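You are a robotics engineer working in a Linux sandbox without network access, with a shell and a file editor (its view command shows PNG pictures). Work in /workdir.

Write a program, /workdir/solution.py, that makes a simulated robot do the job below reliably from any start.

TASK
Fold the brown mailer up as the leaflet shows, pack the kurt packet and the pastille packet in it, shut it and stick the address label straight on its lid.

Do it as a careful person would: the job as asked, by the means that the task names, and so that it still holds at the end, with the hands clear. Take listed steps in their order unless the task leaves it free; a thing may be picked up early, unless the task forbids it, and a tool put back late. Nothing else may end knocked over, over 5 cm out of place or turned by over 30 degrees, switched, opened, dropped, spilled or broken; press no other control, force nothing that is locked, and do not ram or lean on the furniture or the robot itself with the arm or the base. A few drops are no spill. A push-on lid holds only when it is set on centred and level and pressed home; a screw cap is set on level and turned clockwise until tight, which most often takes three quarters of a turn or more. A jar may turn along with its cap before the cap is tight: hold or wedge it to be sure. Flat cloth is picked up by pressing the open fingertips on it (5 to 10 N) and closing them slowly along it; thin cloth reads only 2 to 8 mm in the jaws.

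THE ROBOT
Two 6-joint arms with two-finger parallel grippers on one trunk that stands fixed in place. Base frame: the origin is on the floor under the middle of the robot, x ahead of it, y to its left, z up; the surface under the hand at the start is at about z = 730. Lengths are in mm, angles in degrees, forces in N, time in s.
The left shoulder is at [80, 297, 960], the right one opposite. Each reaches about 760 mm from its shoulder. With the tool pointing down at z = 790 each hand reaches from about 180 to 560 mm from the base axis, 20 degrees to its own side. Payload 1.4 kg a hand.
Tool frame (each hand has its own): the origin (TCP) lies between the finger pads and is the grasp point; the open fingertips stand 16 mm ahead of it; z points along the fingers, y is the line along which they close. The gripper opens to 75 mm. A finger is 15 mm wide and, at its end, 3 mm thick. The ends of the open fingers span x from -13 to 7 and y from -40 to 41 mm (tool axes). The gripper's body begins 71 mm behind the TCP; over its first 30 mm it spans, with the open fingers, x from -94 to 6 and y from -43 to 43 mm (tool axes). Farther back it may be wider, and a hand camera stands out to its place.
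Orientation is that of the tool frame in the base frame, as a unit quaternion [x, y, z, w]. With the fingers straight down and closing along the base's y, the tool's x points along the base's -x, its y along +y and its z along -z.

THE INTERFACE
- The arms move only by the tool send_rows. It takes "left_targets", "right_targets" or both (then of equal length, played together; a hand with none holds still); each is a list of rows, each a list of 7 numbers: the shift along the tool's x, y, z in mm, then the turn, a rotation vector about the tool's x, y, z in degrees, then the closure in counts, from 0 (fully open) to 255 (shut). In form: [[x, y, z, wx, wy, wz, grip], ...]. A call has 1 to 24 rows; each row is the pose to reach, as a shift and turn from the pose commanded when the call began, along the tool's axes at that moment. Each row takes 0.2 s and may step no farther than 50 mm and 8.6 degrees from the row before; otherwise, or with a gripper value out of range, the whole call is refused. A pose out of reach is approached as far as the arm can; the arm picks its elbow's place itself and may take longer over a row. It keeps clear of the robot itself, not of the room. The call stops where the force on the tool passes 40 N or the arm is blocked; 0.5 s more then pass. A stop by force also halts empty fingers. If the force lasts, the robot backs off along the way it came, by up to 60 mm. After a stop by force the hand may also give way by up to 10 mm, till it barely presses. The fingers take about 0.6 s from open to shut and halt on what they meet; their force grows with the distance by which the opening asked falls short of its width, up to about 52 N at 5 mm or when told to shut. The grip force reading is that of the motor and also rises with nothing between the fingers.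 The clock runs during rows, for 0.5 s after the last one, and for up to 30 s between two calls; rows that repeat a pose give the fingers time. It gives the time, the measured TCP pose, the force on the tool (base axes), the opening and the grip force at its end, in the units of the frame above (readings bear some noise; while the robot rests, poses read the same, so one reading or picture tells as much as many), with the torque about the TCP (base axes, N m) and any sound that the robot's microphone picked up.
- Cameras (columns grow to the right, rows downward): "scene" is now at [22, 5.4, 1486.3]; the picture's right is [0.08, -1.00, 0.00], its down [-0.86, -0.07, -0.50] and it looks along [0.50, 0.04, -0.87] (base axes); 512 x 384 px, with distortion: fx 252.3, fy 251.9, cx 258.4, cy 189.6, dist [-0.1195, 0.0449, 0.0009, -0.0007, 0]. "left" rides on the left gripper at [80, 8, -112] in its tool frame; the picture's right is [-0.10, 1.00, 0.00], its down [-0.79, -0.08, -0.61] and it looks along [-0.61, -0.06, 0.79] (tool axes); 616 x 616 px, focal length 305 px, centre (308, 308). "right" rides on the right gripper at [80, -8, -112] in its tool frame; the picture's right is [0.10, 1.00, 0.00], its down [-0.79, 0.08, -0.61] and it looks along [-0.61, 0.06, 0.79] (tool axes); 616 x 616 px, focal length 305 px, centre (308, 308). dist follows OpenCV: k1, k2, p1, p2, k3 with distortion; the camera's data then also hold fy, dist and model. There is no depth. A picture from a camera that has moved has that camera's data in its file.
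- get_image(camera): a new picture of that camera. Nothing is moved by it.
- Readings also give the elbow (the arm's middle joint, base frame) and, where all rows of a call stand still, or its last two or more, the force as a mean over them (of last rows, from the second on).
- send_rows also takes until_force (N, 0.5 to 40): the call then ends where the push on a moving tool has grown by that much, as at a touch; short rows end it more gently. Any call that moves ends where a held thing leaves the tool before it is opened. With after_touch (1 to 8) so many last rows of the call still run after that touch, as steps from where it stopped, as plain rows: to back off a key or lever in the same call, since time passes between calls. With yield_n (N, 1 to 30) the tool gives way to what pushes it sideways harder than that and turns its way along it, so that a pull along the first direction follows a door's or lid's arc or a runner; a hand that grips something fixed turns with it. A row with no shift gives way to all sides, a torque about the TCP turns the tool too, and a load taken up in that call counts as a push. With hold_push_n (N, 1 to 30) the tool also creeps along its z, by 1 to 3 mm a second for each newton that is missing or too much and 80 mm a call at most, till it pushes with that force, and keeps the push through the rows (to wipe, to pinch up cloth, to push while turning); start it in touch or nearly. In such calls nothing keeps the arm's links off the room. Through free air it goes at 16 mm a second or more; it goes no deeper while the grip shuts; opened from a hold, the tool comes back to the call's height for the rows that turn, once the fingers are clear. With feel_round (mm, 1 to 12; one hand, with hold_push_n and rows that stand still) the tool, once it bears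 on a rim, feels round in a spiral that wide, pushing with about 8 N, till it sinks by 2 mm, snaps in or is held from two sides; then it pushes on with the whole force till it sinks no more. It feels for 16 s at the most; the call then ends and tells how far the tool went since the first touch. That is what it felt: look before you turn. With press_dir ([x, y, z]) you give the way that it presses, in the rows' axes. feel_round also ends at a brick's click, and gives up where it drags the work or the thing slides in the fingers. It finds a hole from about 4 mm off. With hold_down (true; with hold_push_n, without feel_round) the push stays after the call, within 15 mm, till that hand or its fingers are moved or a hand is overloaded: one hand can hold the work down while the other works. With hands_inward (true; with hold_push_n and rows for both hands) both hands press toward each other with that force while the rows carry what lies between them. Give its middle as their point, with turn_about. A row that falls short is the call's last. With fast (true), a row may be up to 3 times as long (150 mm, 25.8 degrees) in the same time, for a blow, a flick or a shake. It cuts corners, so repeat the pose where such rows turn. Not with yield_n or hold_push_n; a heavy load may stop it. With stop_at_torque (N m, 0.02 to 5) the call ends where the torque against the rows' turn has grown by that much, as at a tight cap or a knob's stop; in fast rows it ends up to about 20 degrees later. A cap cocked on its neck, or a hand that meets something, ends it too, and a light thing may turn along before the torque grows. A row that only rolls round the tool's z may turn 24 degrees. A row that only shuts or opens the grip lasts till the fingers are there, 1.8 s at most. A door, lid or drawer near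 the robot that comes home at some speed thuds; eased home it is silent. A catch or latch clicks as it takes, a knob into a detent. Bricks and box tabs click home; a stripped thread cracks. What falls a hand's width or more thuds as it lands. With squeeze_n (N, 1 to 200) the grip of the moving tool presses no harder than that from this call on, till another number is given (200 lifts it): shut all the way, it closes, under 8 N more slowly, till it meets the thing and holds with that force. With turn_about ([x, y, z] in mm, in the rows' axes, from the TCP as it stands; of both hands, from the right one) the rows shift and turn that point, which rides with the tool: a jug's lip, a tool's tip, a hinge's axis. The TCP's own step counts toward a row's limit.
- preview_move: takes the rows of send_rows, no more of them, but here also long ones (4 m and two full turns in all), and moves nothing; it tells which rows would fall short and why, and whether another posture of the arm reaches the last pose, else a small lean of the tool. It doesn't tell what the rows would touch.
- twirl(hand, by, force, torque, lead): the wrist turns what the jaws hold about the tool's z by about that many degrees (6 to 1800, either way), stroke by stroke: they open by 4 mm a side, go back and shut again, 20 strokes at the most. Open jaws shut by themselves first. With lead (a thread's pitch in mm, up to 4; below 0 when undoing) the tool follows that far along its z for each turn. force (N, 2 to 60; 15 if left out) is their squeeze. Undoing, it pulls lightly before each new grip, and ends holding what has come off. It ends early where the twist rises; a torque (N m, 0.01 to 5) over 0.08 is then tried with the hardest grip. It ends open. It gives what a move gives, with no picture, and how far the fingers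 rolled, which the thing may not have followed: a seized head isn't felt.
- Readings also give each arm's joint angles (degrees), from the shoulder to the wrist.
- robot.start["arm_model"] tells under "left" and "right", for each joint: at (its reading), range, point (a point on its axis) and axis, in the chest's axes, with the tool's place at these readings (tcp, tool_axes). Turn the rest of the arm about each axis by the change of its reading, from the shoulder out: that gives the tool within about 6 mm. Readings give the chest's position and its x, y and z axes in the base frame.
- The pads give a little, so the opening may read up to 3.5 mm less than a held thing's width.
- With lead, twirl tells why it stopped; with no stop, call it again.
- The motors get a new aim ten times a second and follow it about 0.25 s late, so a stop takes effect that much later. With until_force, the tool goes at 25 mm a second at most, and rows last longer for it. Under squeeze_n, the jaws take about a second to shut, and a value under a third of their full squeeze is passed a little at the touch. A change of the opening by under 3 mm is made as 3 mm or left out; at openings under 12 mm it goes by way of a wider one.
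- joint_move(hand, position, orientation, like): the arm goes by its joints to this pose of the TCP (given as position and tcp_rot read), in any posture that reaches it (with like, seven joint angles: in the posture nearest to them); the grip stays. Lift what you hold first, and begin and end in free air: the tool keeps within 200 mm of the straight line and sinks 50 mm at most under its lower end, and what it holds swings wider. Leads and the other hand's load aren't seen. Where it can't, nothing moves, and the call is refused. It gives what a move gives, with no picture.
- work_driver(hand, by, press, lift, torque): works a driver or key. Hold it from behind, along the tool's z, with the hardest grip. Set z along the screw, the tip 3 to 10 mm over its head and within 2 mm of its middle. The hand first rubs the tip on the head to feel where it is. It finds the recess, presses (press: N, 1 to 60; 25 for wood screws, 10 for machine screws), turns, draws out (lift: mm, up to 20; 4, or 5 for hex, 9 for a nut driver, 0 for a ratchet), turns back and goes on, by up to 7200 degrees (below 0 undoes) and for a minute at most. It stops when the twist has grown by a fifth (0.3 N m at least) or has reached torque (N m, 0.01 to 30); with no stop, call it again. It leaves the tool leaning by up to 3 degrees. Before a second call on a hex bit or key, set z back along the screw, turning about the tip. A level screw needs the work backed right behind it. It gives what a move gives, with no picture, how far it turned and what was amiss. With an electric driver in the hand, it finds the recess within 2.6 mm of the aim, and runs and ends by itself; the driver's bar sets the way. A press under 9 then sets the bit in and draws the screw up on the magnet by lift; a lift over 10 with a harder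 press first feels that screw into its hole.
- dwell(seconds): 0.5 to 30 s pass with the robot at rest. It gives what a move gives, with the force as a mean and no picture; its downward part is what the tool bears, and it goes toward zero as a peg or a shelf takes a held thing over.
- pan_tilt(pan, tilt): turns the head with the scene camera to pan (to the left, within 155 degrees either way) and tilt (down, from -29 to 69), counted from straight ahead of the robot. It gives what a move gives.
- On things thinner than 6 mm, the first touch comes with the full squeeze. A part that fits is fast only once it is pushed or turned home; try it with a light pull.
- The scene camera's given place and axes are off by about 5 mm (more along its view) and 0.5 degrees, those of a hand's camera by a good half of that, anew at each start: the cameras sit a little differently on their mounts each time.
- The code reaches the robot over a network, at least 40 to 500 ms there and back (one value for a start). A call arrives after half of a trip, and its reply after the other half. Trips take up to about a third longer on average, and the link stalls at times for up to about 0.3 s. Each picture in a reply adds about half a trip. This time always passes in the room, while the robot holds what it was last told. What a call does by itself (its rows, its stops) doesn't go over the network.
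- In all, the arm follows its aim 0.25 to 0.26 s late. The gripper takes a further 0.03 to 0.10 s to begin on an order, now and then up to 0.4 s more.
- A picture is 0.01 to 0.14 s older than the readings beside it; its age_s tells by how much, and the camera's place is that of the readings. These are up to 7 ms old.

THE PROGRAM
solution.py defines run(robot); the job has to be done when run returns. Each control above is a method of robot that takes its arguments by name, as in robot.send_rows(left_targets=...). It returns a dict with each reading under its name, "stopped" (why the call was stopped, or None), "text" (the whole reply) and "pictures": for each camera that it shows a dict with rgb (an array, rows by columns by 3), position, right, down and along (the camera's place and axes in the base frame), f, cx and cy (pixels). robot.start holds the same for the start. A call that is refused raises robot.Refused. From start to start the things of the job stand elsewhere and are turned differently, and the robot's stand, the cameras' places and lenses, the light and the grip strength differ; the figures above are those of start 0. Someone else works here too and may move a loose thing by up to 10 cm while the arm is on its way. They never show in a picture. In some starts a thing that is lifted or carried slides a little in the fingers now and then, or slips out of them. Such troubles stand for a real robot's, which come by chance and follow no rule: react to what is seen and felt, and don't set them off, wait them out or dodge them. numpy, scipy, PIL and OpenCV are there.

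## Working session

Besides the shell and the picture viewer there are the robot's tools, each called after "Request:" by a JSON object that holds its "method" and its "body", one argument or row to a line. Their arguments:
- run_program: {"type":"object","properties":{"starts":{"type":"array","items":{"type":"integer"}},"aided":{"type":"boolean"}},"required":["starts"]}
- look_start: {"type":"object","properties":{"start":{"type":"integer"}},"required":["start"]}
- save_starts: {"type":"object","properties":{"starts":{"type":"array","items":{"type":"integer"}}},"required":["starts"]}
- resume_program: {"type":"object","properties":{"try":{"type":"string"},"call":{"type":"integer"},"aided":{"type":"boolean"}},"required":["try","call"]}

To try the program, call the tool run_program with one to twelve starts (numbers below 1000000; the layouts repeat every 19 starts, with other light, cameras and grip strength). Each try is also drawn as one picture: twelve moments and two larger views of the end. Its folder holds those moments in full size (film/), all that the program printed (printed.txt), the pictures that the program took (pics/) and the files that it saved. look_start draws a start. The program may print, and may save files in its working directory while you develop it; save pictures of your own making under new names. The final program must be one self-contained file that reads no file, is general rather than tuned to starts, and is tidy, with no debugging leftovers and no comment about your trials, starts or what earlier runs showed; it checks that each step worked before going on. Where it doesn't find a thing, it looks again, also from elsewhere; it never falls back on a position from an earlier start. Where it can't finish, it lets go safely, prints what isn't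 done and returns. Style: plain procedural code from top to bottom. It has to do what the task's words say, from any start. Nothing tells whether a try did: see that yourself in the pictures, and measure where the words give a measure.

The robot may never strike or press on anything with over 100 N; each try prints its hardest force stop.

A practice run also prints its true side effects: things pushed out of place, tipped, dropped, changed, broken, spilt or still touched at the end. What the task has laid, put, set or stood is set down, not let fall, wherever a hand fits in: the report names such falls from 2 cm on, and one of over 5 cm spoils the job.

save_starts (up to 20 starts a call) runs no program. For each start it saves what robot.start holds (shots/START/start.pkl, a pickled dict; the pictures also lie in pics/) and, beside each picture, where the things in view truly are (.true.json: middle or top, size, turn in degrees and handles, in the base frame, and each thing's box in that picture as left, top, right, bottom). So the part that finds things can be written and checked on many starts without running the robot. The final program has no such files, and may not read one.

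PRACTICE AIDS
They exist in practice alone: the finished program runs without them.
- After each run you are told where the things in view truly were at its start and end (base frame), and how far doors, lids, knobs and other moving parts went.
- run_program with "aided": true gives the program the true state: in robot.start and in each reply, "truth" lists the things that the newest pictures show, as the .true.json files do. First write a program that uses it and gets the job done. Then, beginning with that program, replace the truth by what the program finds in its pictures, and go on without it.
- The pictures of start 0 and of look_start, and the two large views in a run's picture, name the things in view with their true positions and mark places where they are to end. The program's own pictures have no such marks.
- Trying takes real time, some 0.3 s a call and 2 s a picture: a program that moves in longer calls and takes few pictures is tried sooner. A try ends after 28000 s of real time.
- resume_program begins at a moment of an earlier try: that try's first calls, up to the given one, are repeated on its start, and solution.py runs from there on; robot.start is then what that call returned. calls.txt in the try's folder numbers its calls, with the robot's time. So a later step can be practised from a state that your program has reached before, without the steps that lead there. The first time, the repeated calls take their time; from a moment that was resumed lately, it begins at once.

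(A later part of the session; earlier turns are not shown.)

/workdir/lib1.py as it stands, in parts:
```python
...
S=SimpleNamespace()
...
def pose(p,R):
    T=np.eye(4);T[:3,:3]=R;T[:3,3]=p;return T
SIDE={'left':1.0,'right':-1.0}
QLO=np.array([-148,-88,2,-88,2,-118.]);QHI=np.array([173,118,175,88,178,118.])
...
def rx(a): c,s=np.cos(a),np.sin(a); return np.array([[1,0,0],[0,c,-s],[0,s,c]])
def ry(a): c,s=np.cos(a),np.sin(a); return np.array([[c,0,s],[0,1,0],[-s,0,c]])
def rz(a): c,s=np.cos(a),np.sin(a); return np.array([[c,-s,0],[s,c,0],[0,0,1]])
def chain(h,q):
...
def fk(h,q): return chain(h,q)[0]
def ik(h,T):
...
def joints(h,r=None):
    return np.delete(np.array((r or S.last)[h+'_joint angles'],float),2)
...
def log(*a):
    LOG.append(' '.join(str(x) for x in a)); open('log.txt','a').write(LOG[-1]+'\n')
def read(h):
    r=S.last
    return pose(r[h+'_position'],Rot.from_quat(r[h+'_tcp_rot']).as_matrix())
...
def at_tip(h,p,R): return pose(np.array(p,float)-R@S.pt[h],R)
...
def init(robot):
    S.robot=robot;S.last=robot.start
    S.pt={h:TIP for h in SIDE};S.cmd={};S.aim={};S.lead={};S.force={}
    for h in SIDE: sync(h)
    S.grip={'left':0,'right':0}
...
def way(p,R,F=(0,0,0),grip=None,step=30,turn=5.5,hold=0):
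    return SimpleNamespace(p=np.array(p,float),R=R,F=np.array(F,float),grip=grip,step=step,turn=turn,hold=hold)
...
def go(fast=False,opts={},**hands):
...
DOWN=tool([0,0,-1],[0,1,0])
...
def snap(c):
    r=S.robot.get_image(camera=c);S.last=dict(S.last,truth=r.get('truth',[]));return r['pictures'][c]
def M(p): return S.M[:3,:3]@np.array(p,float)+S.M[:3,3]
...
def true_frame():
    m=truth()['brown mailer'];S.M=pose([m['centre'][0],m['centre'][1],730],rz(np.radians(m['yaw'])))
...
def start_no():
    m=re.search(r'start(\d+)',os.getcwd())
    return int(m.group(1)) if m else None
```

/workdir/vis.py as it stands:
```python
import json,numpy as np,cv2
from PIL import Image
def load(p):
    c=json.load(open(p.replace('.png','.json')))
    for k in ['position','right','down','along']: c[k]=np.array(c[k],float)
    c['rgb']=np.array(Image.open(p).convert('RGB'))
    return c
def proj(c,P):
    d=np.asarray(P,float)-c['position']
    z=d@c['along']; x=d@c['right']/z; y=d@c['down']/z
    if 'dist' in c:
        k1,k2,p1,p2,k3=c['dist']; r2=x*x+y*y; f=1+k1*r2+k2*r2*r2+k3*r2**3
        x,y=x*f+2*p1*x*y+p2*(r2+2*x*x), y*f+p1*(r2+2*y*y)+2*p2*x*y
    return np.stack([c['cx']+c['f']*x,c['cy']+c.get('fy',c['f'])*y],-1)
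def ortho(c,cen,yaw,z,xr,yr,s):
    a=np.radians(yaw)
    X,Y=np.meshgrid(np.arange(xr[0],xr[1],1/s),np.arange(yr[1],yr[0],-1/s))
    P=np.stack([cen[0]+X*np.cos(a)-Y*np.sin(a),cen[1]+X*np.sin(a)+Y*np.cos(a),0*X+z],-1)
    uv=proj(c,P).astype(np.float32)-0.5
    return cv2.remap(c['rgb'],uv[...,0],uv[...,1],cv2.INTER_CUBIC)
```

```bash
cd /workdir && cat > v/lay.py <<'EOF'
import sys;sys.path.insert(0,'.')
from vis import *
import glob
ims=[]
for s in range(19):
    c=load(glob.glob(f'shots/{s}/**/*scene.png',recursive=True)[0])
    im=ortho(c,(0,0),-90,730,(-650,650),(100,950),0.3)
    im=np.ascontiguousarray(im)
    f=lambda x,y:(int((650-y)*0.3),int((950-x)*0.3))
    cv2.polylines(im,[np.array([f(284,231),f(284,-231),f(540,-231),f(540,-141),f(718,-87),f(718,87),f(540,141),f(540,231)])],True,(0,255,0))
    cv2.putText(im,str(s),(3,14),0,0.5,(255,0,0),2)
    ims.append(im)
ims.append(ims[0]*0)
Image.fromarray(np.vstack([np.hstack(ims[i:i+4]) for i in range(0,20,4)])).save('v/lay.png')
EOF
python v/lay.py
```

```text
(no output)
```

View /workdir/v/lay.png

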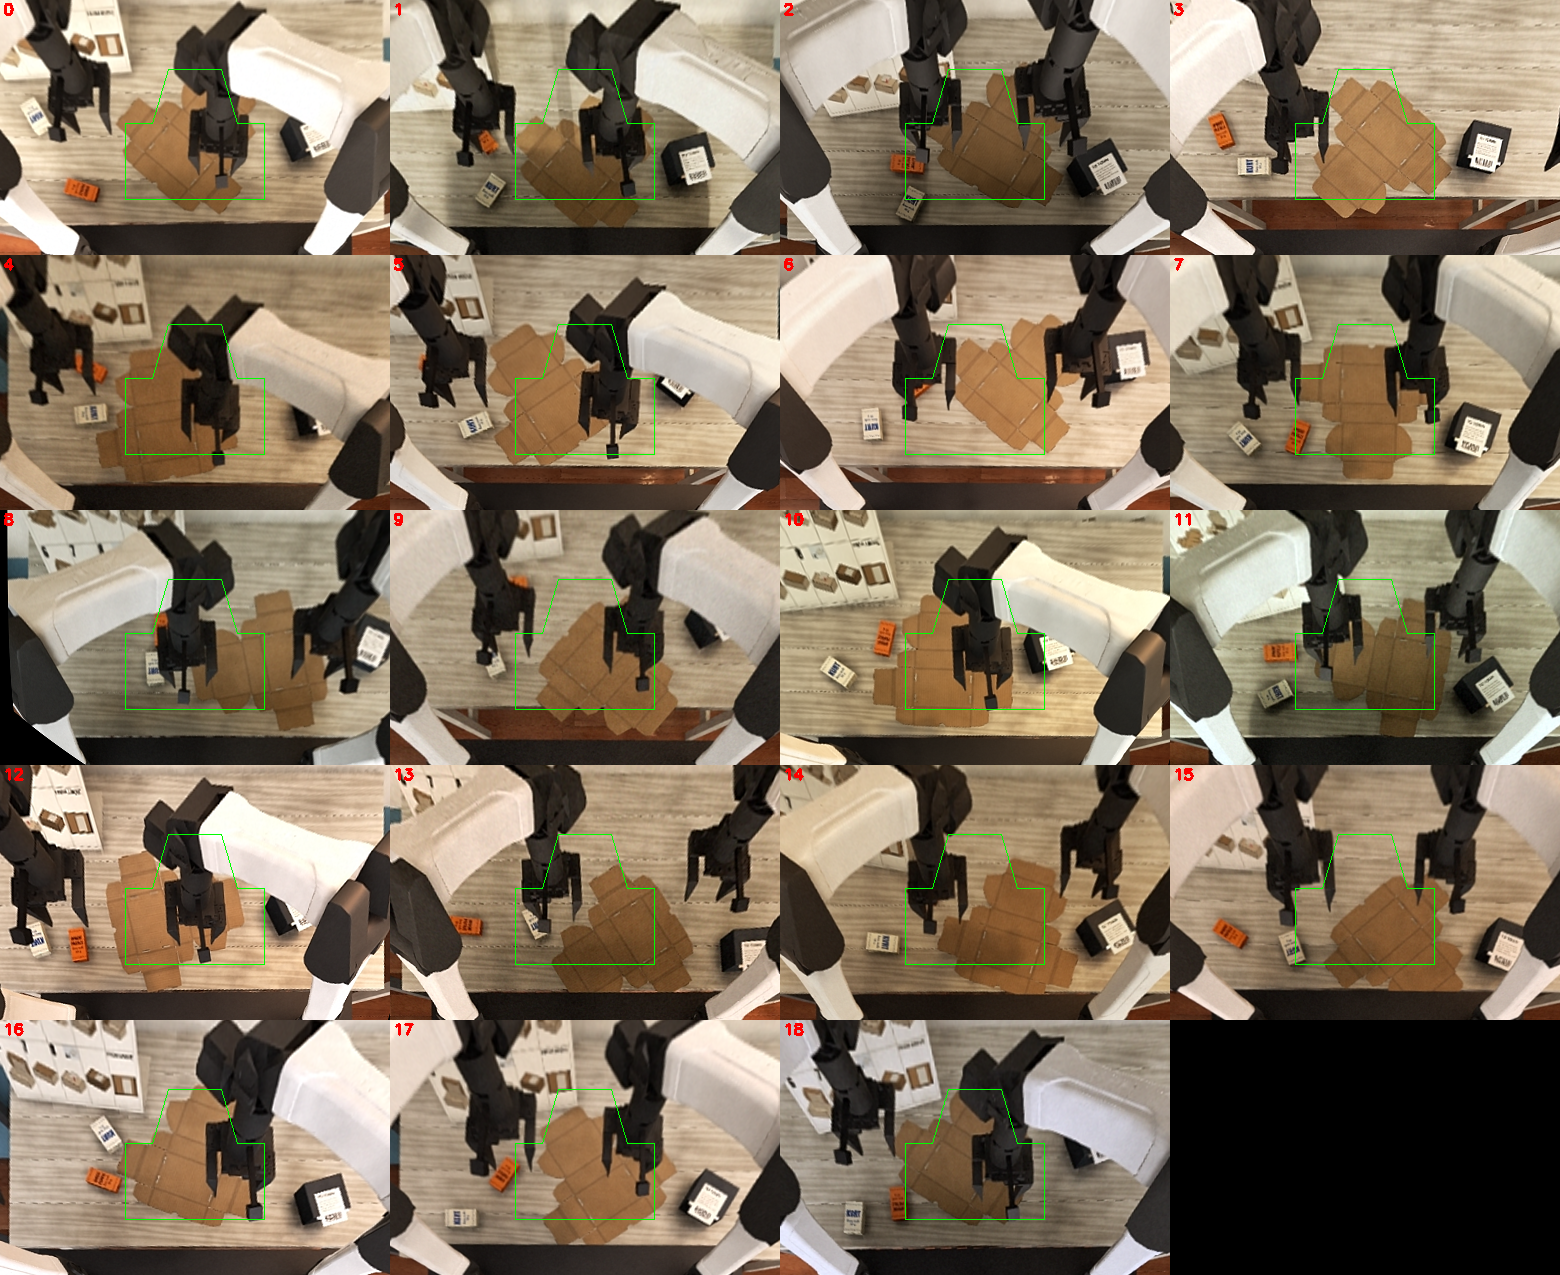

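```bash
cd /workdir && ls v/*.py; cat runs/013_start12/pics/000_left.json; echo; python - <<'EOF'
import pickle
s=pickle.load(open('shots/0/start.pkl','rb'))
print(s.keys()); print(s['text'][:3000]); print({k:(v if k!='rgb' else v.shape) for k,v in s['pictures']['left'].items()})
EOF
```

```text
v/lay.py
{"position": [202.2, 284.6, 1118.1], "right": [0.1038, 0.9945, 0.0062], "down": [0.7862, -0.0859, 0.612], "along": [0.6093, -0.0586, -0.7908], "f": 304.6, "cx": 308.0, "cy": 308.0, "age_s": 0.079}
dict_keys(['stopped', 'text', 'time_s', 'left_position', 'left_tcp_rot', 'left_ft_force', 'left_ft_torque', 'left_gripper_width', 'left_gripper_force', 'left_joint angles', 'left_elbow', 'right_position', 'right_tcp_rot', 'right_ft_force', 'right_ft_torque', 'right_gripper_width', 'right_gripper_force', 'right_joint angles', 'right_elbow', 'chest position', 'chest axes', 'head pan, tilt', 'pictures', 'arm_model'])
time_s: 0.0
left_position: [373.7, 246.2, 943.0]
left_tcp_rot: [0.003, 1.0, 0.005, 0.002]
left_ft_force: [-1.0, 0.5, -0.5]
left_ft_torque: [-0.02, 0.01, 0.02]
left_gripper_width: 74.9
left_gripper_force: 0.1
left_joint angles: [8.8, 20.0, 0.0, 89.4, 70.6, 90.6, 8.6]
left_elbow: [169.0, 283.1, 1207.9]
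right_position: [267.0, -38.5, 943.9]
right_tcp_rot: [-0.008, 1.0, 0.006, -0.003]
right_ft_force: [-0.3, 0.1, -0.2]
right_ft_torque: [0.02, -0.01, 0.03]
right_gripper_width: 74.9
right_gripper_force: 0.1
right_joint angles: [45.9, 20.2, 0.0, 89.0, 70.6, 89.2, 44.9]
right_elbow: [137.1, -220.1, 1208.0]
chest position: [0.0, -0.0, 960.1]
chest axes: [[1.0, -0.0004, 0.0], [0.0004, 1.0, 0.0], [0.0, 0.0, 1.0]]
head pan, tilt: [4.5, 60.2]
{'position': array([ 294. ,  252. , 1056.1]), 'right': array([0.1032, 0.9946, 0.0104]), 'down': array([ 0.785 , -0.0878,  0.6132]), 'along': array([ 0.6108, -0.0552, -0.7899]), 'f': 304.6, 'cx': 308.0, 'cy': 308.0, 'age_s': 0.047, 'rgb': (616, 616, 3)}
```

```bash
cd /workdir && cat > geo.py <<'EOF'
def mirror(P): return [(-x,y) for x,y in P]
def flip(P): return [(x,-y) for x,y in P]
EAR=[(95,66.5),(152,67.5),(155.3,70.5),(155.3,109),(132,122.5),(95,125)]
WING=[(87,129),(97,131),(105,134.5),(113,140),(122,149),(131,163),(141.3,181),(141.3,225.5),(87,245)]
INNER=[(168.2,-61),(229.3,-58.5),(229.3,-44),(231.5,-43),(231.5,-24.5),(229.3,-23.5),(229.3,23.5),(231.5,24.5),(231.5,43),(229.3,44),(229.3,58.5),(168.2,61)]
def corner(cx,cy,r,a0,a1,n=5): return [(cx+r*np.cos(a),cy+r*np.sin(a)) for a in np.radians(np.linspace(a0,a1,n))]
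PANELS={'base':(None,None,None,[(-98,-64),(98,-64),(98,64),(-98,64)]),
 'front':('base',(0,-64),(0,-1),[(-95,-64),(-95,-126.3)]+corner(0,-126.3,11,180,0,7)+[(95,-126.3),(95,-64)]),
 'back':('base',(0,64),(0,1),[(-95,64),(95,64),(95,127),(-95,127)]),
 'lid':('back',(0,127),(0,1),[(-87,127),(87,127),(87,251.6),(-87,251.6)]),
 'tuck':('lid',(0,251.6),(0,1),[(-83.3,251.6),(83.3,251.6)]+corner(61.3,286,22,0,90)+corner(-61.3,286,22,90,180))}
for _n,_s in (('L',-1),('R',1)):
    _m=lambda P:[(_s*x,y) for x,y in P]
    PANELS['fear'+_n]=('front',(95*_s,0),(_s,0),_m(flip(EAR)))
    PANELS['bear'+_n]=('back',(95*_s,0),(_s,0),_m(EAR))
    PANELS['wing'+_n]=('lid',(87*_s,0),(_s,0),_m(WING))
    PANELS['outer'+_n]=('base',(98.2*_s,0),(_s,0),_m([(98.2,-65.3),(161.2,-65.3),(161.2,65.3),(98.2,65.3)]))
    PANELS['top'+_n]=('outer'+_n,(161.2*_s,0),(_s,0),_m([(161.2,-61.5),(168.2,-61.5),(168.2,61.5),(161.2,61.5)]))
    PANELS['inner'+_n]=('top'+_n,(168.2*_s,0),(_s,0),_m(INNER))
def frames(ang):
    out={}
    for n,(par,p,d,_) in PANELS.items():
        if par is None: out[n]=np.eye(4);continue
        R=Rot.from_rotvec(np.radians(ang.get(n,0))*np.array([d[1],-d[0],0])).as_matrix();p=np.array([p[0],p[1],1.5])
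        out[n]=out[par]@pose(p-R@p,R)
    return out
def apply(T,P): return np.asarray(P,float)@T[:3,:3].T+T[:3,3]
CAM={h:pose([80,8*s,-112],np.linalg.qr(np.array([[-0.104*s,0.9946,0],[-0.788,-0.082*s,-0.61],[-0.607,-0.063*s,0.792]]).T)[0]) for h,s in SIDE.items()}
def spheres(h,q,w=75):
    T,P,A=chain(h,q);L=[]
    for s in(1,-1): L+=[(4,s*(w/2+1),13,3),(-6,s*(w/2+2),-8,12),(-18,s*(w/2+3),-35,18),(-15,s*25,-80,21),(-73,s*25,-80,21)]
    L+=[(-44,0,-115,33),(-44,0,-160,33),(20,0,-118,14),(50,0,-118,14),(80,0,-116,24)]
    L=np.array(L,float);out=np.column_stack([apply(T,L[:,:3]),L[:,3]])
    arm=[np.r_[P[3]+(P[4]-P[3])*t,35] for t in(0,1)]+[np.r_[P[2]+(P[3]-P[2])*t,40] for t in np.linspace(0,.85,5)]
    return np.vstack([out,arm])
def box_gap(sp,lo,hi):
    return (np.linalg.norm(np.maximum(np.maximum(lo-sp[:,:3],sp[:,:3]-hi),0),axis=1)-sp[:,3]).min()
def platform_gap(sp): return box_gap(sp,np.array([-300,-400,805.]),np.array([168,400,897.]))
def arms_gap(a,b): return (np.linalg.norm(a[:,None,:3]-b[None,:,:3],axis=2)-a[:,None,3]-b[None,:,3]).min()
def feasible(h,T,margin=3):
    q=ik(h,T);return (q>QLO+margin).all() and (q<QHI-margin).all() and q[2]>22 and np.linalg.norm(fk(h,q)[:3,3]-T[:3,3])<1
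EOF
cat > exp.py <<'EOF'
def run(robot):
    init(robot);true_frame();rng=np.random.default_rng(start_no());out=[]
    park={h:way([300,330*s,960],DOWN) for h,s in SIDE.items()}
    go(**park)
    P=np.vstack([[M((x,y,0)) for x,y in v[3]] for v in PANELS.values()])
    c=snap('scene');out.append(('scene',None,c,S.last['truth']))
    for h,s in SIDE.items():
        cam=pose(robot.start['pictures'][h]['position'],np.column_stack([robot.start['pictures'][h][k] for k in('right','down','along')]))
        X=np.linalg.inv(pose(robot.start[h+'_position'],Rot.from_quat(robot.start[h+'_tcp_rot']).as_matrix()))@cam
        L=[]
        while len(L)<20:
            p=np.array([rng.uniform(300,560),s*rng.uniform(-120,260),730+rng.uniform(50,170)])
            R=rx(np.radians(-s*rng.uniform(-15,55)))@ry(np.radians(-rng.uniform(-5,45)))@rz(np.radians(rng.uniform(-110,110)))@DOWN
            T=at_tip(h,p,R)
            if not feasible(h,T,6): continue
            sp=spheres(h,ik(h,T))
            if platform_gap(sp)<40 or (sp[:,2]-sp[:,3]).min()<775 or box_gap(sp,np.array([220,-520,700.]),np.array([440,-300,810.]))<20 or sp[:,0].max()>640: continue
            D=apply(np.linalg.inv(T@X),P);u=D[:,0]/D[:,2];v=D[:,1]/D[:,2]
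            seen=(D[:,2]>0)&(abs(u)<1)&(abs(v)<1)&~((abs(u)<.7)&(v>-.1))
            if seen.mean()>.35: L.append((p,R,ik(h,T)))
        q=S.aim[h]
        while L:
            k=int(np.argmin([np.abs(l[2]-q).max() for l in L]));p,R,q=L.pop(k)
            go(**{h:[way(p+[0,0,20],R,step=45,turn=8),way(p,R,hold=2)]})
            r={k:v for k,v in S.last.items() if k.startswith(h)}
            out.append((h,r,snap(h),None))
        go(**{h:park[h]})
    pickle.dump(out,open('calib.pkl','wb'))
EOF
cat lib1.py geo.py exp.py > solution.py; python -c "
exec(open('solution.py').read())
print(CAM)"
```

```text
{'left': array([[  -0.1,   -0.8,   -0.6,   80. ],
       [   1. ,   -0.1,   -0.1,    8. ],
       [   0. ,   -0.6,    0.8, -112. ],
       [   0. ,    0. ,    0. ,    1. ]]), 'right': array([[  -0.1,    0.8,   -0.6,   80. ],
       [  -1. ,   -0.1,    0.1,   -8. ],
       [  -0. ,    0.6,    0.8, -112. ],
       [   0. ,    0. ,    0. ,    1. ]])}
```

Request:
{"method": "run_program", "body": {
  "starts": [16,35,54],
  "aided": true
}}

```text
start 16: the program ran to its end; ended at 123 s after 84 calls; force stops 0; side effects: none; picture: runs/014_start16/film.png
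truly, at the start (base frame, mm): brown mailer middle [424.0, 29.0, 731.0], turned -109.0 degrees; kurt packet middle [562.0, 293.0, 740.0], turned 125.0 degrees; brown mailer inside top [427.0, 28.0, 733.0], turned -109.0 degrees; pastille packet middle [414.0, 303.0, 739.0], turned -20.0 degrees; address label middle [301.0, -404.0, 805.0], turned -74.0 degrees; brown mailer right front ear middle [294.0, -56.0, 731.0], turned to -0.0 degrees (shut 90.0, open 0.0); brown mailer right wall top middle [369.0, -126.0, 731.0], turned to 0.0 degrees (shut 90.0, open 0.0); brown mailer right outer wall middle [381.0, -93.0, 731.0], turned to 0.0 degrees (shut 90.0, open 0.0); brown mailer right inner wall middle [358.0, -159.0, 731.0], turned to 0.0 degrees (shut 90.0, open 0.0); brown mailer front wall middle [334.0, 61.0, 731.0], turned to 0.0 degrees (shut 90.0, open 0.0); brown mailer right back ear middle [472.0, -119.0, 731.0], turned to 0.0 degrees (shut 90.0, open 0.0); brown mailer back wall middle [514.0, -3.0, 731.0], turned to -0.0 degrees (shut 90.0, open 0.0); brown mailer left front ear middle [376.0, 177.0, 731.0], turned to -0.0 degrees (shut 90.0, open 0.0); label feeder middle [333.0, -395.0, 767.0], turned -74.0 degrees; brown mailer left outer wall middle [467.0, 152.0, 731.0], turned to 0.0 degrees (shut 90.0, open 0.0); brown mailer right lid wing middle [567.0, -138.0, 731.0], turned to 0.0 degrees (shut 90.0, open 0.0)
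truly, at the end (base frame, mm): brown mailer middle [424.0, 29.0, 731.0], turned -109.0 degrees; kurt packet middle [562.0, 293.0, 740.0], turned 125.0 degrees; brown mailer inside top [427.0, 28.0, 733.0], turned -109.0 degrees; pastille packet middle [414.0, 303.0, 739.0], turned -20.0 degrees; address label middle [301.0, -404.0, 805.0], turned -74.0 degrees; label feeder middle [333.0, -395.0, 767.0], turned -74.0 degrees; brown mailer left front ear middle [376.0, 177.0, 731.0], turned to -0.0 degrees (shut 90.0, open 0.0); brown mailer right inner wall middle [358.0, -159.0, 731.0], turned to 0.0 degrees (shut 90.0, open 0.0); brown mailer right wall top middle [369.0, -126.0, 731.0], turned to 0.0 degrees (shut 90.0, open 0.0); brown mailer left inner wall middle [490.0, 217.0, 731.0], turned to 0.0 degrees (shut 90.0, open 0.0); brown mailer left wall top middle [478.0, 185.0, 731.0], turned to 0.0 degrees (shut 90.0, open 0.0); brown mailer left outer wall middle [467.0, 152.0, 731.0], turned to 0.0 degrees (shut 90.0, open 0.0); brown mailer right outer wall middle [381.0, -93.0, 731.0], turned to 0.0 degrees (shut 90.0, open 0.0); brown mailer front wall middle [334.0, 61.0, 731.0], turned to 0.0 degrees (shut 90.0, open 0.0); brown mailer right back ear middle [472.0, -119.0, 731.0], turned to 0.0 degrees (shut 90.0, open 0.0); brown mailer right front ear middle [294.0, -56.0, 731.0], turned to -0.0 degrees (shut 90.0, open 0.0)
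truly, parts that move: brown mailer right front ear turns from 90 (shut) to 0 (open) degrees: -0 at the start, -0 to -0 on the way, -0 at the end; brown mailer right wall top turns from 90 (shut) to 0 (open) degrees: 0 at the start, 0 to 0 on the way, 0 at the end; brown mailer right outer wall turns from 90 (shut) to 0 (open) degrees: 0 at the start, 0 to 0 on the way, 0 at the end; brown mailer right inner wall turns from 90 (shut) to 0 (open) degrees: 0 at the start, 0 to 0 on the way, 0 at the end; brown mailer front wall turns from 90 (shut) to 0 (open) degrees: 0 at the start, 0 to 0 on the way, 0 at the end; brown mailer right back ear turns from 90 (shut) to 0 (open) degrees: 0 at the start, 0 to 0 on the way, 0 at the end; brown mailer back wall turns from 90 (shut) to 0 (open) degrees: -0 at the start, -0 to -0 on the way, -0 at the end; brown mailer left front ear turns from 90 (shut) to 0 (open) degrees: -0 at the start, -0 to -0 on the way, -0 at the end

start 35: the program ran to its end; ended at 121 s after 84 calls; force stops 0; side effects: none; picture: runs/014_start35/film.png
truly, at the start (base frame, mm): brown mailer middle [424.0, 29.0, 731.0], turned -109.0 degrees; kurt packet middle [562.0, 293.0, 740.0], turned 125.0 degrees; brown mailer inside top [427.0, 28.0, 733.0], turned -109.0 degrees; pastille packet middle [414.0, 303.0, 739.0], turned -20.0 degrees; address label middle [301.0, -404.0, 805.0], turned -74.0 degrees; brown mailer left front ear middle [376.0, 177.0, 731.0], turned to -0.0 degrees (shut 90.0, open 0.0); brown mailer right front ear middle [294.0, -56.0, 731.0], turned to -0.0 degrees (shut 90.0, open 0.0); brown mailer right wall top middle [369.0, -126.0, 731.0], turned to 0.0 degrees (shut 90.0, open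 0.0); brown mailer right outer wall middle [381.0, -93.0, 731.0], turned to 0.0 degrees (shut 90.0, open 0.0); brown mailer right inner wall middle [358.0, -159.0, 731.0], turned to 0.0 degrees (shut 90.0, open 0.0); brown mailer left outer wall middle [467.0, 152.0, 731.0], turned to 0.0 degrees (shut 90.0, open 0.0); brown mailer left wall top middle [478.0, 185.0, 731.0], turned to 0.0 degrees (shut 90.0, open 0.0); brown mailer front wall middle [334.0, 61.0, 731.0], turned to 0.0 degrees (shut 90.0, open 0.0); brown mailer left inner wall middle [490.0, 217.0, 731.0], turned to 0.0 degrees (shut 90.0, open 0.0); brown mailer right back ear middle [472.0, -119.0, 731.0], turned to 0.0 degrees (shut 90.0, open 0.0); brown mailer left back ear middle [554.0, 115.0, 731.0], turned to 0.0 degrees (shut 90.0, open 0.0)
truly, at the end (base frame, mm): brown mailer middle [424.0, 29.0, 731.0], turned -109.0 degrees; kurt packet middle [562.0, 293.0, 740.0], turned 125.0 degrees; brown mailer inside top [427.0, 28.0, 733.0], turned -109.0 degrees; pastille packet middle [414.0, 303.0, 739.0], turned -20.0 degrees; address label middle [301.0, -404.0, 805.0], turned -74.0 degrees; brown mailer left front ear middle [376.0, 177.0, 731.0], turned to -0.0 degrees (shut 90.0, open 0.0); brown mailer left inner wall middle [490.0, 217.0, 731.0], turned to 0.0 degrees (shut 90.0, open 0.0); brown mailer left wall top middle [478.0, 185.0, 731.0], turned to 0.0 degrees (shut 90.0, open 0.0); brown mailer left outer wall middle [467.0, 152.0, 731.0], turned to 0.0 degrees (shut 90.0, open 0.0); brown mailer front wall middle [334.0, 61.0, 731.0], turned to 0.0 degrees (shut 90.0, open 0.0); brown mailer right lid wing middle [567.0, -138.0, 731.0], turned to 0.0 degrees (shut 90.0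, open 0.0); brown mailer right back ear middle [472.0, -119.0, 731.0], turned to 0.0 degrees (shut 90.0, open 0.0); brown mailer left back ear middle [554.0, 115.0, 731.0], turned to 0.0 degrees (shut 90.0, open 0.0); brown mailer lid middle [602.0, -34.0, 731.0], turned to -0.0 degrees (shut 90.0, open 0.0); brown mailer tuck flap middle [688.0, -64.0, 731.0], turned to -0.0 degrees (shut 90.0, open 0.0); brown mailer right inner wall middle [358.0, -159.0, 731.0], turned to 0.0 degrees (shut 90.0, open 0.0)
truly, parts that move: brown mailer left front ear turns from 90 (shut) to 0 (open) degrees: -0 at the start, -0 to -0 on the way, -0 at the end; brown mailer right front ear turns from 90 (shut) to 0 (open) degrees: -0 at the start, -0 to -0 on the way, -0 at the end; brown mailer right wall top turns from 90 (shut) to 0 (open) degrees: 0 at the start, 0 to 0 on the way, 0 at the end; brown mailer right outer wall turns from 90 (shut) to 0 (open) degrees: 0 at the start, 0 to 0 on the way, 0 at the end; brown mailer right inner wall turns from 90 (shut) to 0 (open) degrees: 0 at the start, 0 to 0 on the way, 0 at the end; brown mailer left outer wall turns from 90 (shut) to 0 (open) degrees: 0 at the start, 0 to 0 on the way, 0 at the end; brown mailer left wall top turns from 90 (shut) to 0 (open) degrees: 0 at the start, 0 to 0 on the way, 0 at the end; brown mailer front wall turns from 90 (shut) to 0 (open) degrees: 0 at the start, 0 to 0 on the way, 0 at the end

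start 54: the program ran to its end; ended at 140 s after 84 calls; force stops 0; side effects: none; picture: runs/014_start54/film.png
truly, at the start (base frame, mm): brown mailer middle [424.0, 29.0, 731.0], turned -109.0 degrees; kurt packet middle [562.0, 293.0, 740.0], turned 125.0 degrees; brown mailer inside top [427.0, 28.0, 733.0], turned -109.0 degrees; pastille packet middle [414.0, 303.0, 739.0], turned -20.0 degrees; address label middle [301.0, -404.0, 805.0], turned -74.0 degrees; brown mailer left front ear middle [376.0, 177.0, 731.0], turned to -0.0 degrees (shut 90.0, open 0.0); brown mailer left outer wall middle [467.0, 152.0, 731.0], turned to 0.0 degrees (shut 90.0, open 0.0); brown mailer right front ear middle [294.0, -56.0, 731.0], turned to -0.0 degrees (shut 90.0, open 0.0); brown mailer left wall top middle [478.0, 185.0, 731.0], turned to 0.0 degrees (shut 90.0, open 0.0); brown mailer front wall middle [334.0, 61.0, 731.0], turned to 0.0 degrees (shut 90.0, open 0.0); brown mailer left inner wall middle [490.0, 217.0, 731.0], turned to 0.0 degrees (shut 90.0, open 0.0); brown mailer right wall top middle [369.0, -126.0, 731.0], turned to 0.0 degrees (shut 90.0, open 0.0); brown mailer right outer wall middle [381.0, -93.0, 731.0], turned to 0.0 degrees (shut 90.0, open 0.0); brown mailer right inner wall middle [358.0, -159.0, 731.0], turned to 0.0 degrees (shut 90.0, open 0.0); brown mailer left back ear middle [554.0, 115.0, 731.0], turned to 0.0 degrees (shut 90.0, open 0.0); brown mailer right back ear middle [472.0, -119.0, 731.0], turned to 0.0 degrees (shut 90.0, open 0.0)
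truly, at the end (base frame, mm): brown mailer middle [424.0, 29.0, 731.0], turned -109.0 degrees; kurt packet middle [562.0, 293.0, 740.0], turned 125.0 degrees; brown mailer inside top [427.0, 28.0, 733.0], turned -109.0 degrees; pastille packet middle [414.0, 303.0, 739.0], turned -20.0 degrees; address label middle [301.0, -404.0, 805.0], turned -74.0 degrees; label feeder middle [333.0, -395.0, 767.0], turned -74.0 degrees; brown mailer left front ear middle [376.0, 177.0, 731.0], turned to -0.0 degrees (shut 90.0, open 0.0); brown mailer right inner wall middle [358.0, -159.0, 731.0], turned to 0.0 degrees (shut 90.0, open 0.0); brown mailer left inner wall middle [490.0, 217.0, 731.0], turned to 0.0 degrees (shut 90.0, open 0.0); brown mailer right wall top middle [369.0, -126.0, 731.0], turned to 0.0 degrees (shut 90.0, open 0.0); brown mailer left wall top middle [478.0, 185.0, 731.0], turned to 0.0 degrees (shut 90.0, open 0.0); brown mailer left outer wall middle [467.0, 152.0, 731.0], turned to 0.0 degrees (shut 90.0, open 0.0); brown mailer right outer wall middle [381.0, -93.0, 731.0], turned to 0.0 degrees (shut 90.0, open 0.0); brown mailer front wall middle [334.0, 61.0, 731.0], turned to 0.0 degrees (shut 90.0, open 0.0); brown mailer right back ear middle [472.0, -119.0, 731.0], turned to 0.0 degrees (shut 90.0, open 0.0); brown mailer right front ear middle [294.0, -56.0, 731.0], turned to -0.0 degrees (shut 90.0, open 0.0)
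truly, parts that move: brown mailer left front ear turns from 90 (shut) to 0 (open) degrees: -0 at the start, -0 to -0 on the way, -0 at the end; brown mailer left outer wall turns from 90 (shut) to 0 (open) degrees: 0 at the start, 0 to 0 on the way, 0 at the end; brown mailer right front ear turns from 90 (shut) to 0 (open) degrees: -0 at the start, -0 to -0 on the way, -0 at the end; brown mailer left wall top turns from 90 (shut) to 0 (open) degrees: 0 at the start, 0 to 0 on the way, 0 at the end; brown mailer front wall turns from 90 (shut) to 0 (open) degrees: 0 at the start, 0 to 0 on the way, 0 at the end; brown mailer left inner wall turns from 90 (shut) to 0 (open) degrees: 0 at the start, 0 to 0 on the way, 0 at the end; brown mailer right wall top turns from 90 (shut) to 0 (open) degrees: 0 at the start, 0 to 0 on the way, 0 at the end; brown mailer right outer wall turns from 90 (shut) to 0 (open) degrees: 0 at the start, 0 to 0 on the way, 0 at the end
```

```bash
cd /workdir && cat > v/cal1.py <<'EOF'
import sys,os;os.chdir('/workdir');exec(open('lib1.py').read());exec(open('geo.py').read())
import cv2
from scipy.optimize import least_squares
from scipy.ndimage import map_coordinates
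def campose(c): return pose(c['position'],np.column_stack([c[k] for k in('right','down','along')]))
def ortho(R):
    U,_,V=np.linalg.svd(R);return U@V
def outline(step=4):
    polys=[np.array(v[3],np.float32) for v in PANELS.values()];P=[];N=[]
    for poly in polys:
        sg=np.sign(cv2.contourArea(poly,True))
        for a,b in zip(poly,np.roll(poly,-1,0)):
            L=np.linalg.norm(b-a)
            if L<5: continue
            n=sg*np.array([b[1]-a[1],a[0]-b[0]])/L
            for t in np.linspace(2,L-2,max(1,int(L/step))):
                p=a+(b-a)*t/L
                if all(cv2.pointPolygonTest(q,tuple(map(float,p+n*k)),False)<0 for q in polys for k in(3,7)): P.append(p);N.append(n)
    return np.array(P),np.array(N)
OP,ON=outline()
def prj(c,D): return np.stack([c['cx']-.5+c['f']*D[...,0]/D[...,2],c['cy']-.5+c['f']*D[...,1]/D[...,2]],-1)
def samp(im,uv): return map_coordinates(im,[uv[...,1],uv[...,0]],order=1,mode='constant',cval=np.nan)
def delta(x,piv):
    R=Rot.from_rotvec(x[:3],degrees=True).as_matrix();return pose(piv-R@piv+x[3:6],R)
def fit(c,T,piv):
    im=cv2.GaussianBlur(c['rgb'].astype(np.float32),(0,0),.8)+4
    b=np.log(im[...,0]/im[...,2]);lum=np.log(im.mean(2))
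    th,_=cv2.threshold(np.clip(b*150,0,255).astype(np.uint8),0,255,cv2.THRESH_OTSU);th/=150
    card=b>th;dark=(~card)&(lum<np.median(lum[card])-.15)
    cls=np.where(card,1.,np.where(dark,0,-1.)).astype(np.float32);cb=cv2.GaussianBlur(cls,(0,0),3)
    best=None
    Pi=apply(T,np.c_[OP-ON*5,np.full(len(OP),3)][::2])-piv;Po=apply(T,np.c_[OP+ON*5,np.zeros(len(OP))][::2])-piv
    g=np.arange(-8,8.1,1.);G=np.array(np.meshgrid(g,g,g)).reshape(3,-1).T;Rs=Rot.from_rotvec(G,degrees=True).as_matrix()
    def val(P):
        D=np.einsum('kij,nj->kni',Rs,P)+piv;uv=np.rint(prj(c,D)).astype(int);ok=(D[...,2]>20)&(uv>=0).all(-1)&(uv<616).all(-1)
        uv=uv.clip(0,615);return cb[uv[...,1],uv[...,0]]*ok
    sc=np.minimum(val(Pi),-val(Po)).clip(0).sum(1);k=sc.argmax();T=delta(np.r_[G[k],0,0,0],piv)@T
    for w in(14,8,4,3):
        eye=np.linalg.inv(T)[:3,3];z=np.where(((eye[:2]-OP)*ON).sum(1)>0,0,3.)
        P=np.c_[OP,z];D=apply(T,P);uv=prj(c,D);tg=prj(c,apply(T,P+np.c_[-ON[:,1],ON[:,0],0*z]))-uv
        n=np.c_[tg[:,1],-tg[:,0]];n/=np.linalg.norm(n,axis=1)[:,None];n*=np.sign(((prj(c,apply(T,P+np.c_[ON,0*z]))-uv)*n).sum(1))[:,None]
        ts=np.arange(-w-3,w+3.1,.5);q=uv[:,None]+ts[None,:,None]*n[:,None]
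        v=samp(b,q);cl=samp(cls,q);gr=np.nan_to_num(v[:,4:-8]-v[:,8:-4])*(cl[:,:-12]>.5)*(cl[:,12:]<-.5)
        k=gr.argmax(1);i=np.arange(len(k));ok=(gr[i,k]>.1)&(D[:,2]>20)&(k>0)&(k<gr.shape[1]-1)
        k=k.clip(1,gr.shape[1]-2);a_,b_,c_=gr[i,k-1],gr[i,k],gr[i,k+1];off=ts[k+6]+.25*(a_-c_)/np.minimum(a_-2*b_+c_,-1e-6)
        tgt=(uv+n*off[:,None])[ok];n=n[ok];D=D[ok]
        f=lambda x:((prj(c,apply(delta(x,piv),D))-tgt)*n).sum(1)
        r=least_squares(lambda x:np.r_[f(x),x[3:]*.05],np.zeros(6),loss='cauchy',f_scale=w/6)
        T=delta(r.x,piv)@T
    return T,dict(P=P[ok],tgt=tgt,n=n,res=np.median(abs(r.fun[:-3])),cov=np.linalg.inv(r.jac.T@r.jac))
if __name__=='__main__':
  for s in sys.argv[1:]:
    data=pickle.load(open(f'runs/014_start{s}/calib.pkl','rb'));m=[t for t in data[0][3] if t['name']=='brown mailer'][0]
    Mt=pose([m['centre'][0],m['centre'][1],730],rz(np.radians(m['yaw'])));out=[];ims=[]
    for h,r,c,_ in data[1:]:
        C=campose(c);C[:3,:3]=ortho(C[:3,:3]);Tr=pose(r[h+'_position'],Rot.from_quat(r[h+'_tcp_rot']).as_matrix());X=np.linalg.inv(C)@Tr
        T,info=fit(c,np.linalg.inv(C)@Mt,X[:3,3])
        Tt=Mt@np.linalg.inv(T)@X;q=joints(h,r)
        e=np.r_[Tt[:3,3]-Tr[:3,3],Rot.from_matrix(Tt[:3,:3]@Tr[:3,:3].T).as_rotvec(degrees=True)]
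        print(h[0],q.round(0),'base',e,'toolrot',Tr[:3,:3].T@e[3:],len(info['P']),round(info['res'],2))
        out.append(dict(h=h,q=q,Tr=Tr,Tt=Tt,X=X,Mt=Mt,c={k:c[k] for k in('f','cx','cy')},**info))
        im=c['rgb'].copy()
        for p in info['tgt']: cv2.circle(im,tuple(np.rint(p).astype(int)),2,(0,255,0),-1)
        ims.append(cv2.resize(im[::-1,::-1],(200,200),interpolation=cv2.INTER_AREA))
    pickle.dump(out,open(f'v/cal{s}.pkl','wb'))
    cv2.imwrite(f'v/cal{s}.png',np.vstack([np.hstack(ims[i:i+8]) for i in range(0,40,8)])[...,::-1])
EOF
time python v/cal1.py 16; python v/cal1.py 35 54 >/dev/null
```

```text
l [ 26.  19. 102.  44.  89.  32.] base [  3.8   8.5 -11.1   2.7   2.5  -3.1] toolrot [-2.2  2.7  3.3] 277 0.4
l [ 27.  25. 118.  31.  78.  50.] base [ 4.1  8.4 -8.3  2.4  2.1 -3.1] toolrot [-3.3  1.6  2.5] 206 0.23
l [ 44.   7. 125.  19. 101.  63.] base [  7.2  12.  -17.5   5.1   1.6  -2.7] toolrot [-3.9  0.9  4.4] 275 0.27
l [30. 30. 85. 45. 83. 78.] base [  3.9   4.7 -15.3   3.8   1.8  -3.2] toolrot [-4.1 -0.4  3.3] 261 0.33
l [ 29.  15. 105.  58. 103. 112.] base [ 4.1  6.3 -9.1  2.5  4.1 -2.9] toolrot [-3.7 -1.6  3.9] 147 0.27
l [-18. -17. 156.  12.  63.  62.] base [  5.4  -8.9 -13.8   0.6   1.6  -2.3] toolrot [-2.   1.3  1.7] 189 0.27
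l [ -3.  10. 140.  30.  49. 103.] base [ 7.9 -4.3 -4.4  0.5  1.8 -2.2] toolrot [-2.6 -1.2  0.5] 121 0.33
l [ 45.  33.  77.  49. 102.  23.] base [  7.8  12.  -14.6   5.    2.   -2.6] toolrot [-2.6  3.4  4.2] 240 0.19
l [ 36.  28. 103.  17. 123.  -4.] base [  7.5  10.4 -12.4   4.9   3.4  -2.6] toolrot [-0.1  3.   5.8] 154 0.22
l [ 65.  30.  93.  36. 111. -30.] base [ 16.1  13.3 -17.5   6.5   0.4  -2.7] toolrot [1.1 4.5 5.2] 203 0.18
l [ 47.  21. 105.  47.  94. -21.] base [ 8.4 12.5 -9.1  4.1  1.9 -3.1] toolrot [0.5 4.1 3.5] 237 0.25
l [56. 43. 79. 38. 84. -8.] base [ 13.5  15.7 -17.    5.2   0.3  -3. ] toolrot [-0.8  5.   3.2] 158 0.22
l [ 27.  48.  72.  41.  64. -33.] base [  4.7  10.6 -12.2   2.6   1.2  -2.3] toolrot [1.  3.3 1.4] 177 0.19
l [  2.  55.  57.  54.  54. -23.] base [ 1.6  2.7 -8.5  0.8  1.3 -2.3] toolrot [0.9 2.3 1.2] 237 0.2
l [ 37.  29. 107.   9.  78.  -3.] base [  5.7   8.8 -16.5   4.3   0.7  -2.7] toolrot [-0.7  3.9  3.2] 201 0.22
l [ 34.  21. 110.   7.  70.   2.] base [  5.8   5.5 -18.1   4.3   0.3  -2.3] toolrot [-1.1  3.8  2.9] 204 0.19
l [ 28.  33. 103.  -4.  72. -13.] base [  2.7   4.2 -17.5   4.4   0.7  -1.3] toolrot [-0.5  3.9  2.5] 188 0.22
l [ 14.  11. 138. -12.  86.  14.] base [  2.4   2.4 -14.4   3.4   2.4  -2.6] toolrot [-1.   3.3  3.5] 224 0.29
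l [ 14. -17. 154.  -7.  54. -29.] base [  5.5   0.3 -15.8   2.8   0.8  -1.8] toolrot [1.2 2.8 1.7] 317 0.21
l [  5.  30.  85.  47.  64. -85.] base [  1.3  -0.3 -11.6   0.9   1.9  -2.6] toolrot [2.9 0.1 1.6] 355 0.22
r [28. 28. 93. 44. 78. 25.] base [-0.8 -3.7  0.6  0.4 -1.7  0.2] toolrot [-0.4 -1.6 -0.6] 288 0.3
r [ 10.  28. 101.  38.  85.  15.] base [-0.1 -2.7  1.7  0.3 -1.5 -0. ] toolrot [-0.4 -1.5 -0.1] 188 0.28
r [ 38.  46.  74.  31. 108.   4.] base [-4.9  3.6  2.4  0.2 -1.1 -0.5] toolrot [ 0.6 -1.   0.5] 186 0.23
r [ 31.  20. 107.  18. 120.   5.] base [-3.6 -0.9  3.1  1.  -1.3  0.4] toolrot [-0.5 -1.5  0.6] 184 0.27
r [ 27.  32. 105.  -8.  86.  11.] base [-5.1  1.5  3.8 -0.  -1.2 -0.4] toolrot [ 0.4 -1.1 -0.2] 168 0.26
r [ 14.  23. 128. -16.  85.  -7.] base [-1.8 -2.7  3.2  0.3 -1.3 -0.1] toolrot [ 0.3 -1.4 -0. ] 218 0.2
r [ 31.   9. 157. -36.  79.  -8.] base [ 0.2 -6.2  2.7  0.5 -1.4 -0.1] toolrot [ 0.4 -1.3 -0.4] 335 0.21
r [ 12.   8. 129.  -4.  77. -45.] base [-1.5 -3.6  2.8  0.4 -1.5 -0.2] toolrot [ 1.1 -1.1 -0.2] 303 0.23
r [ 31.  14. 141. -20.  73. -57.] base [ 1.8 -3.1  3.9  0.3 -1.3 -0.3] toolrot [ 1.3 -0.2 -0.4] 216 0.22
r [ 14.  30. 105.   7.  60. -42.] base [-1.  -4.1  1.6  0.2 -1.5 -0.3] toolrot [ 1.1 -0.8 -0.7] 254 0.26
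r [ 62.  43.  83.  31. 101. -33.] base [-1.5 -0.5  2.7  0.7 -0.5  0.8] toolrot [ 0.3 -0.9 -0.6] 151 0.28
r [ 12.  35. 109. -11.  62.  27.] base [-2.9 -2.3  2.2  0.2 -1.3 -0. ] toolrot [-0.5 -1.1 -0.7] 202 0.25
r [ 11.  24. 139. -35.  75.  54.] base [-3.3  0.2  5.3  0.2 -1.2  0.5] toolrot [-1.1 -0.4 -0.6] 199 0.24
r [-6. 48. 87. 17. 40. 41.] base [-3.3 -2.4  1.4 -0.2 -1.2 -0.2] toolrot [-0.5 -0.8 -0.8] 173 0.33
r [  8.  16. 125.  30.  48.  56.] base [-0.5 -3.4  1.8 -0.  -1.5  0.1] toolrot [-0.8 -0.8 -1.1] 334 0.31
r [-16.  14. 142.  22.  57.  71.] base [ 1.7  0.3  3.7 -1.7 -1.3  0.3] toolrot [-0.8 -1.6 -1.2] 137 0.25
r [ 36.  43.  81.  49. 110.  86.] base [-2.2  3.5  2.   0.7 -1.4  0.3] toolrot [-1.6 -0.4  0.2] 199 0.29
r [ 26.  49.  56.  47. 100.  40.] base [-3.6  0.   3.2  0.6 -1.2  0.1] toolrot [-0.9 -1.   0.1] 177 0.29
r [ -1.  50.  64.  63.  40. -35.] base [-1.6 -4.1 -2.2 -0.4 -1.4  0. ] toolrot [ 0.8 -0.5 -1.1] 294 0.29
r [  6. -28. 166.   2.  68. -79.] base [ 1.8 -7.1  3.5  0.3 -1.4 -0.3] toolrot [ 1.5 -0.2 -0.2] 370 0.25
real	0m9.719s
user	0m9.517s
sys	0m0.312s
```

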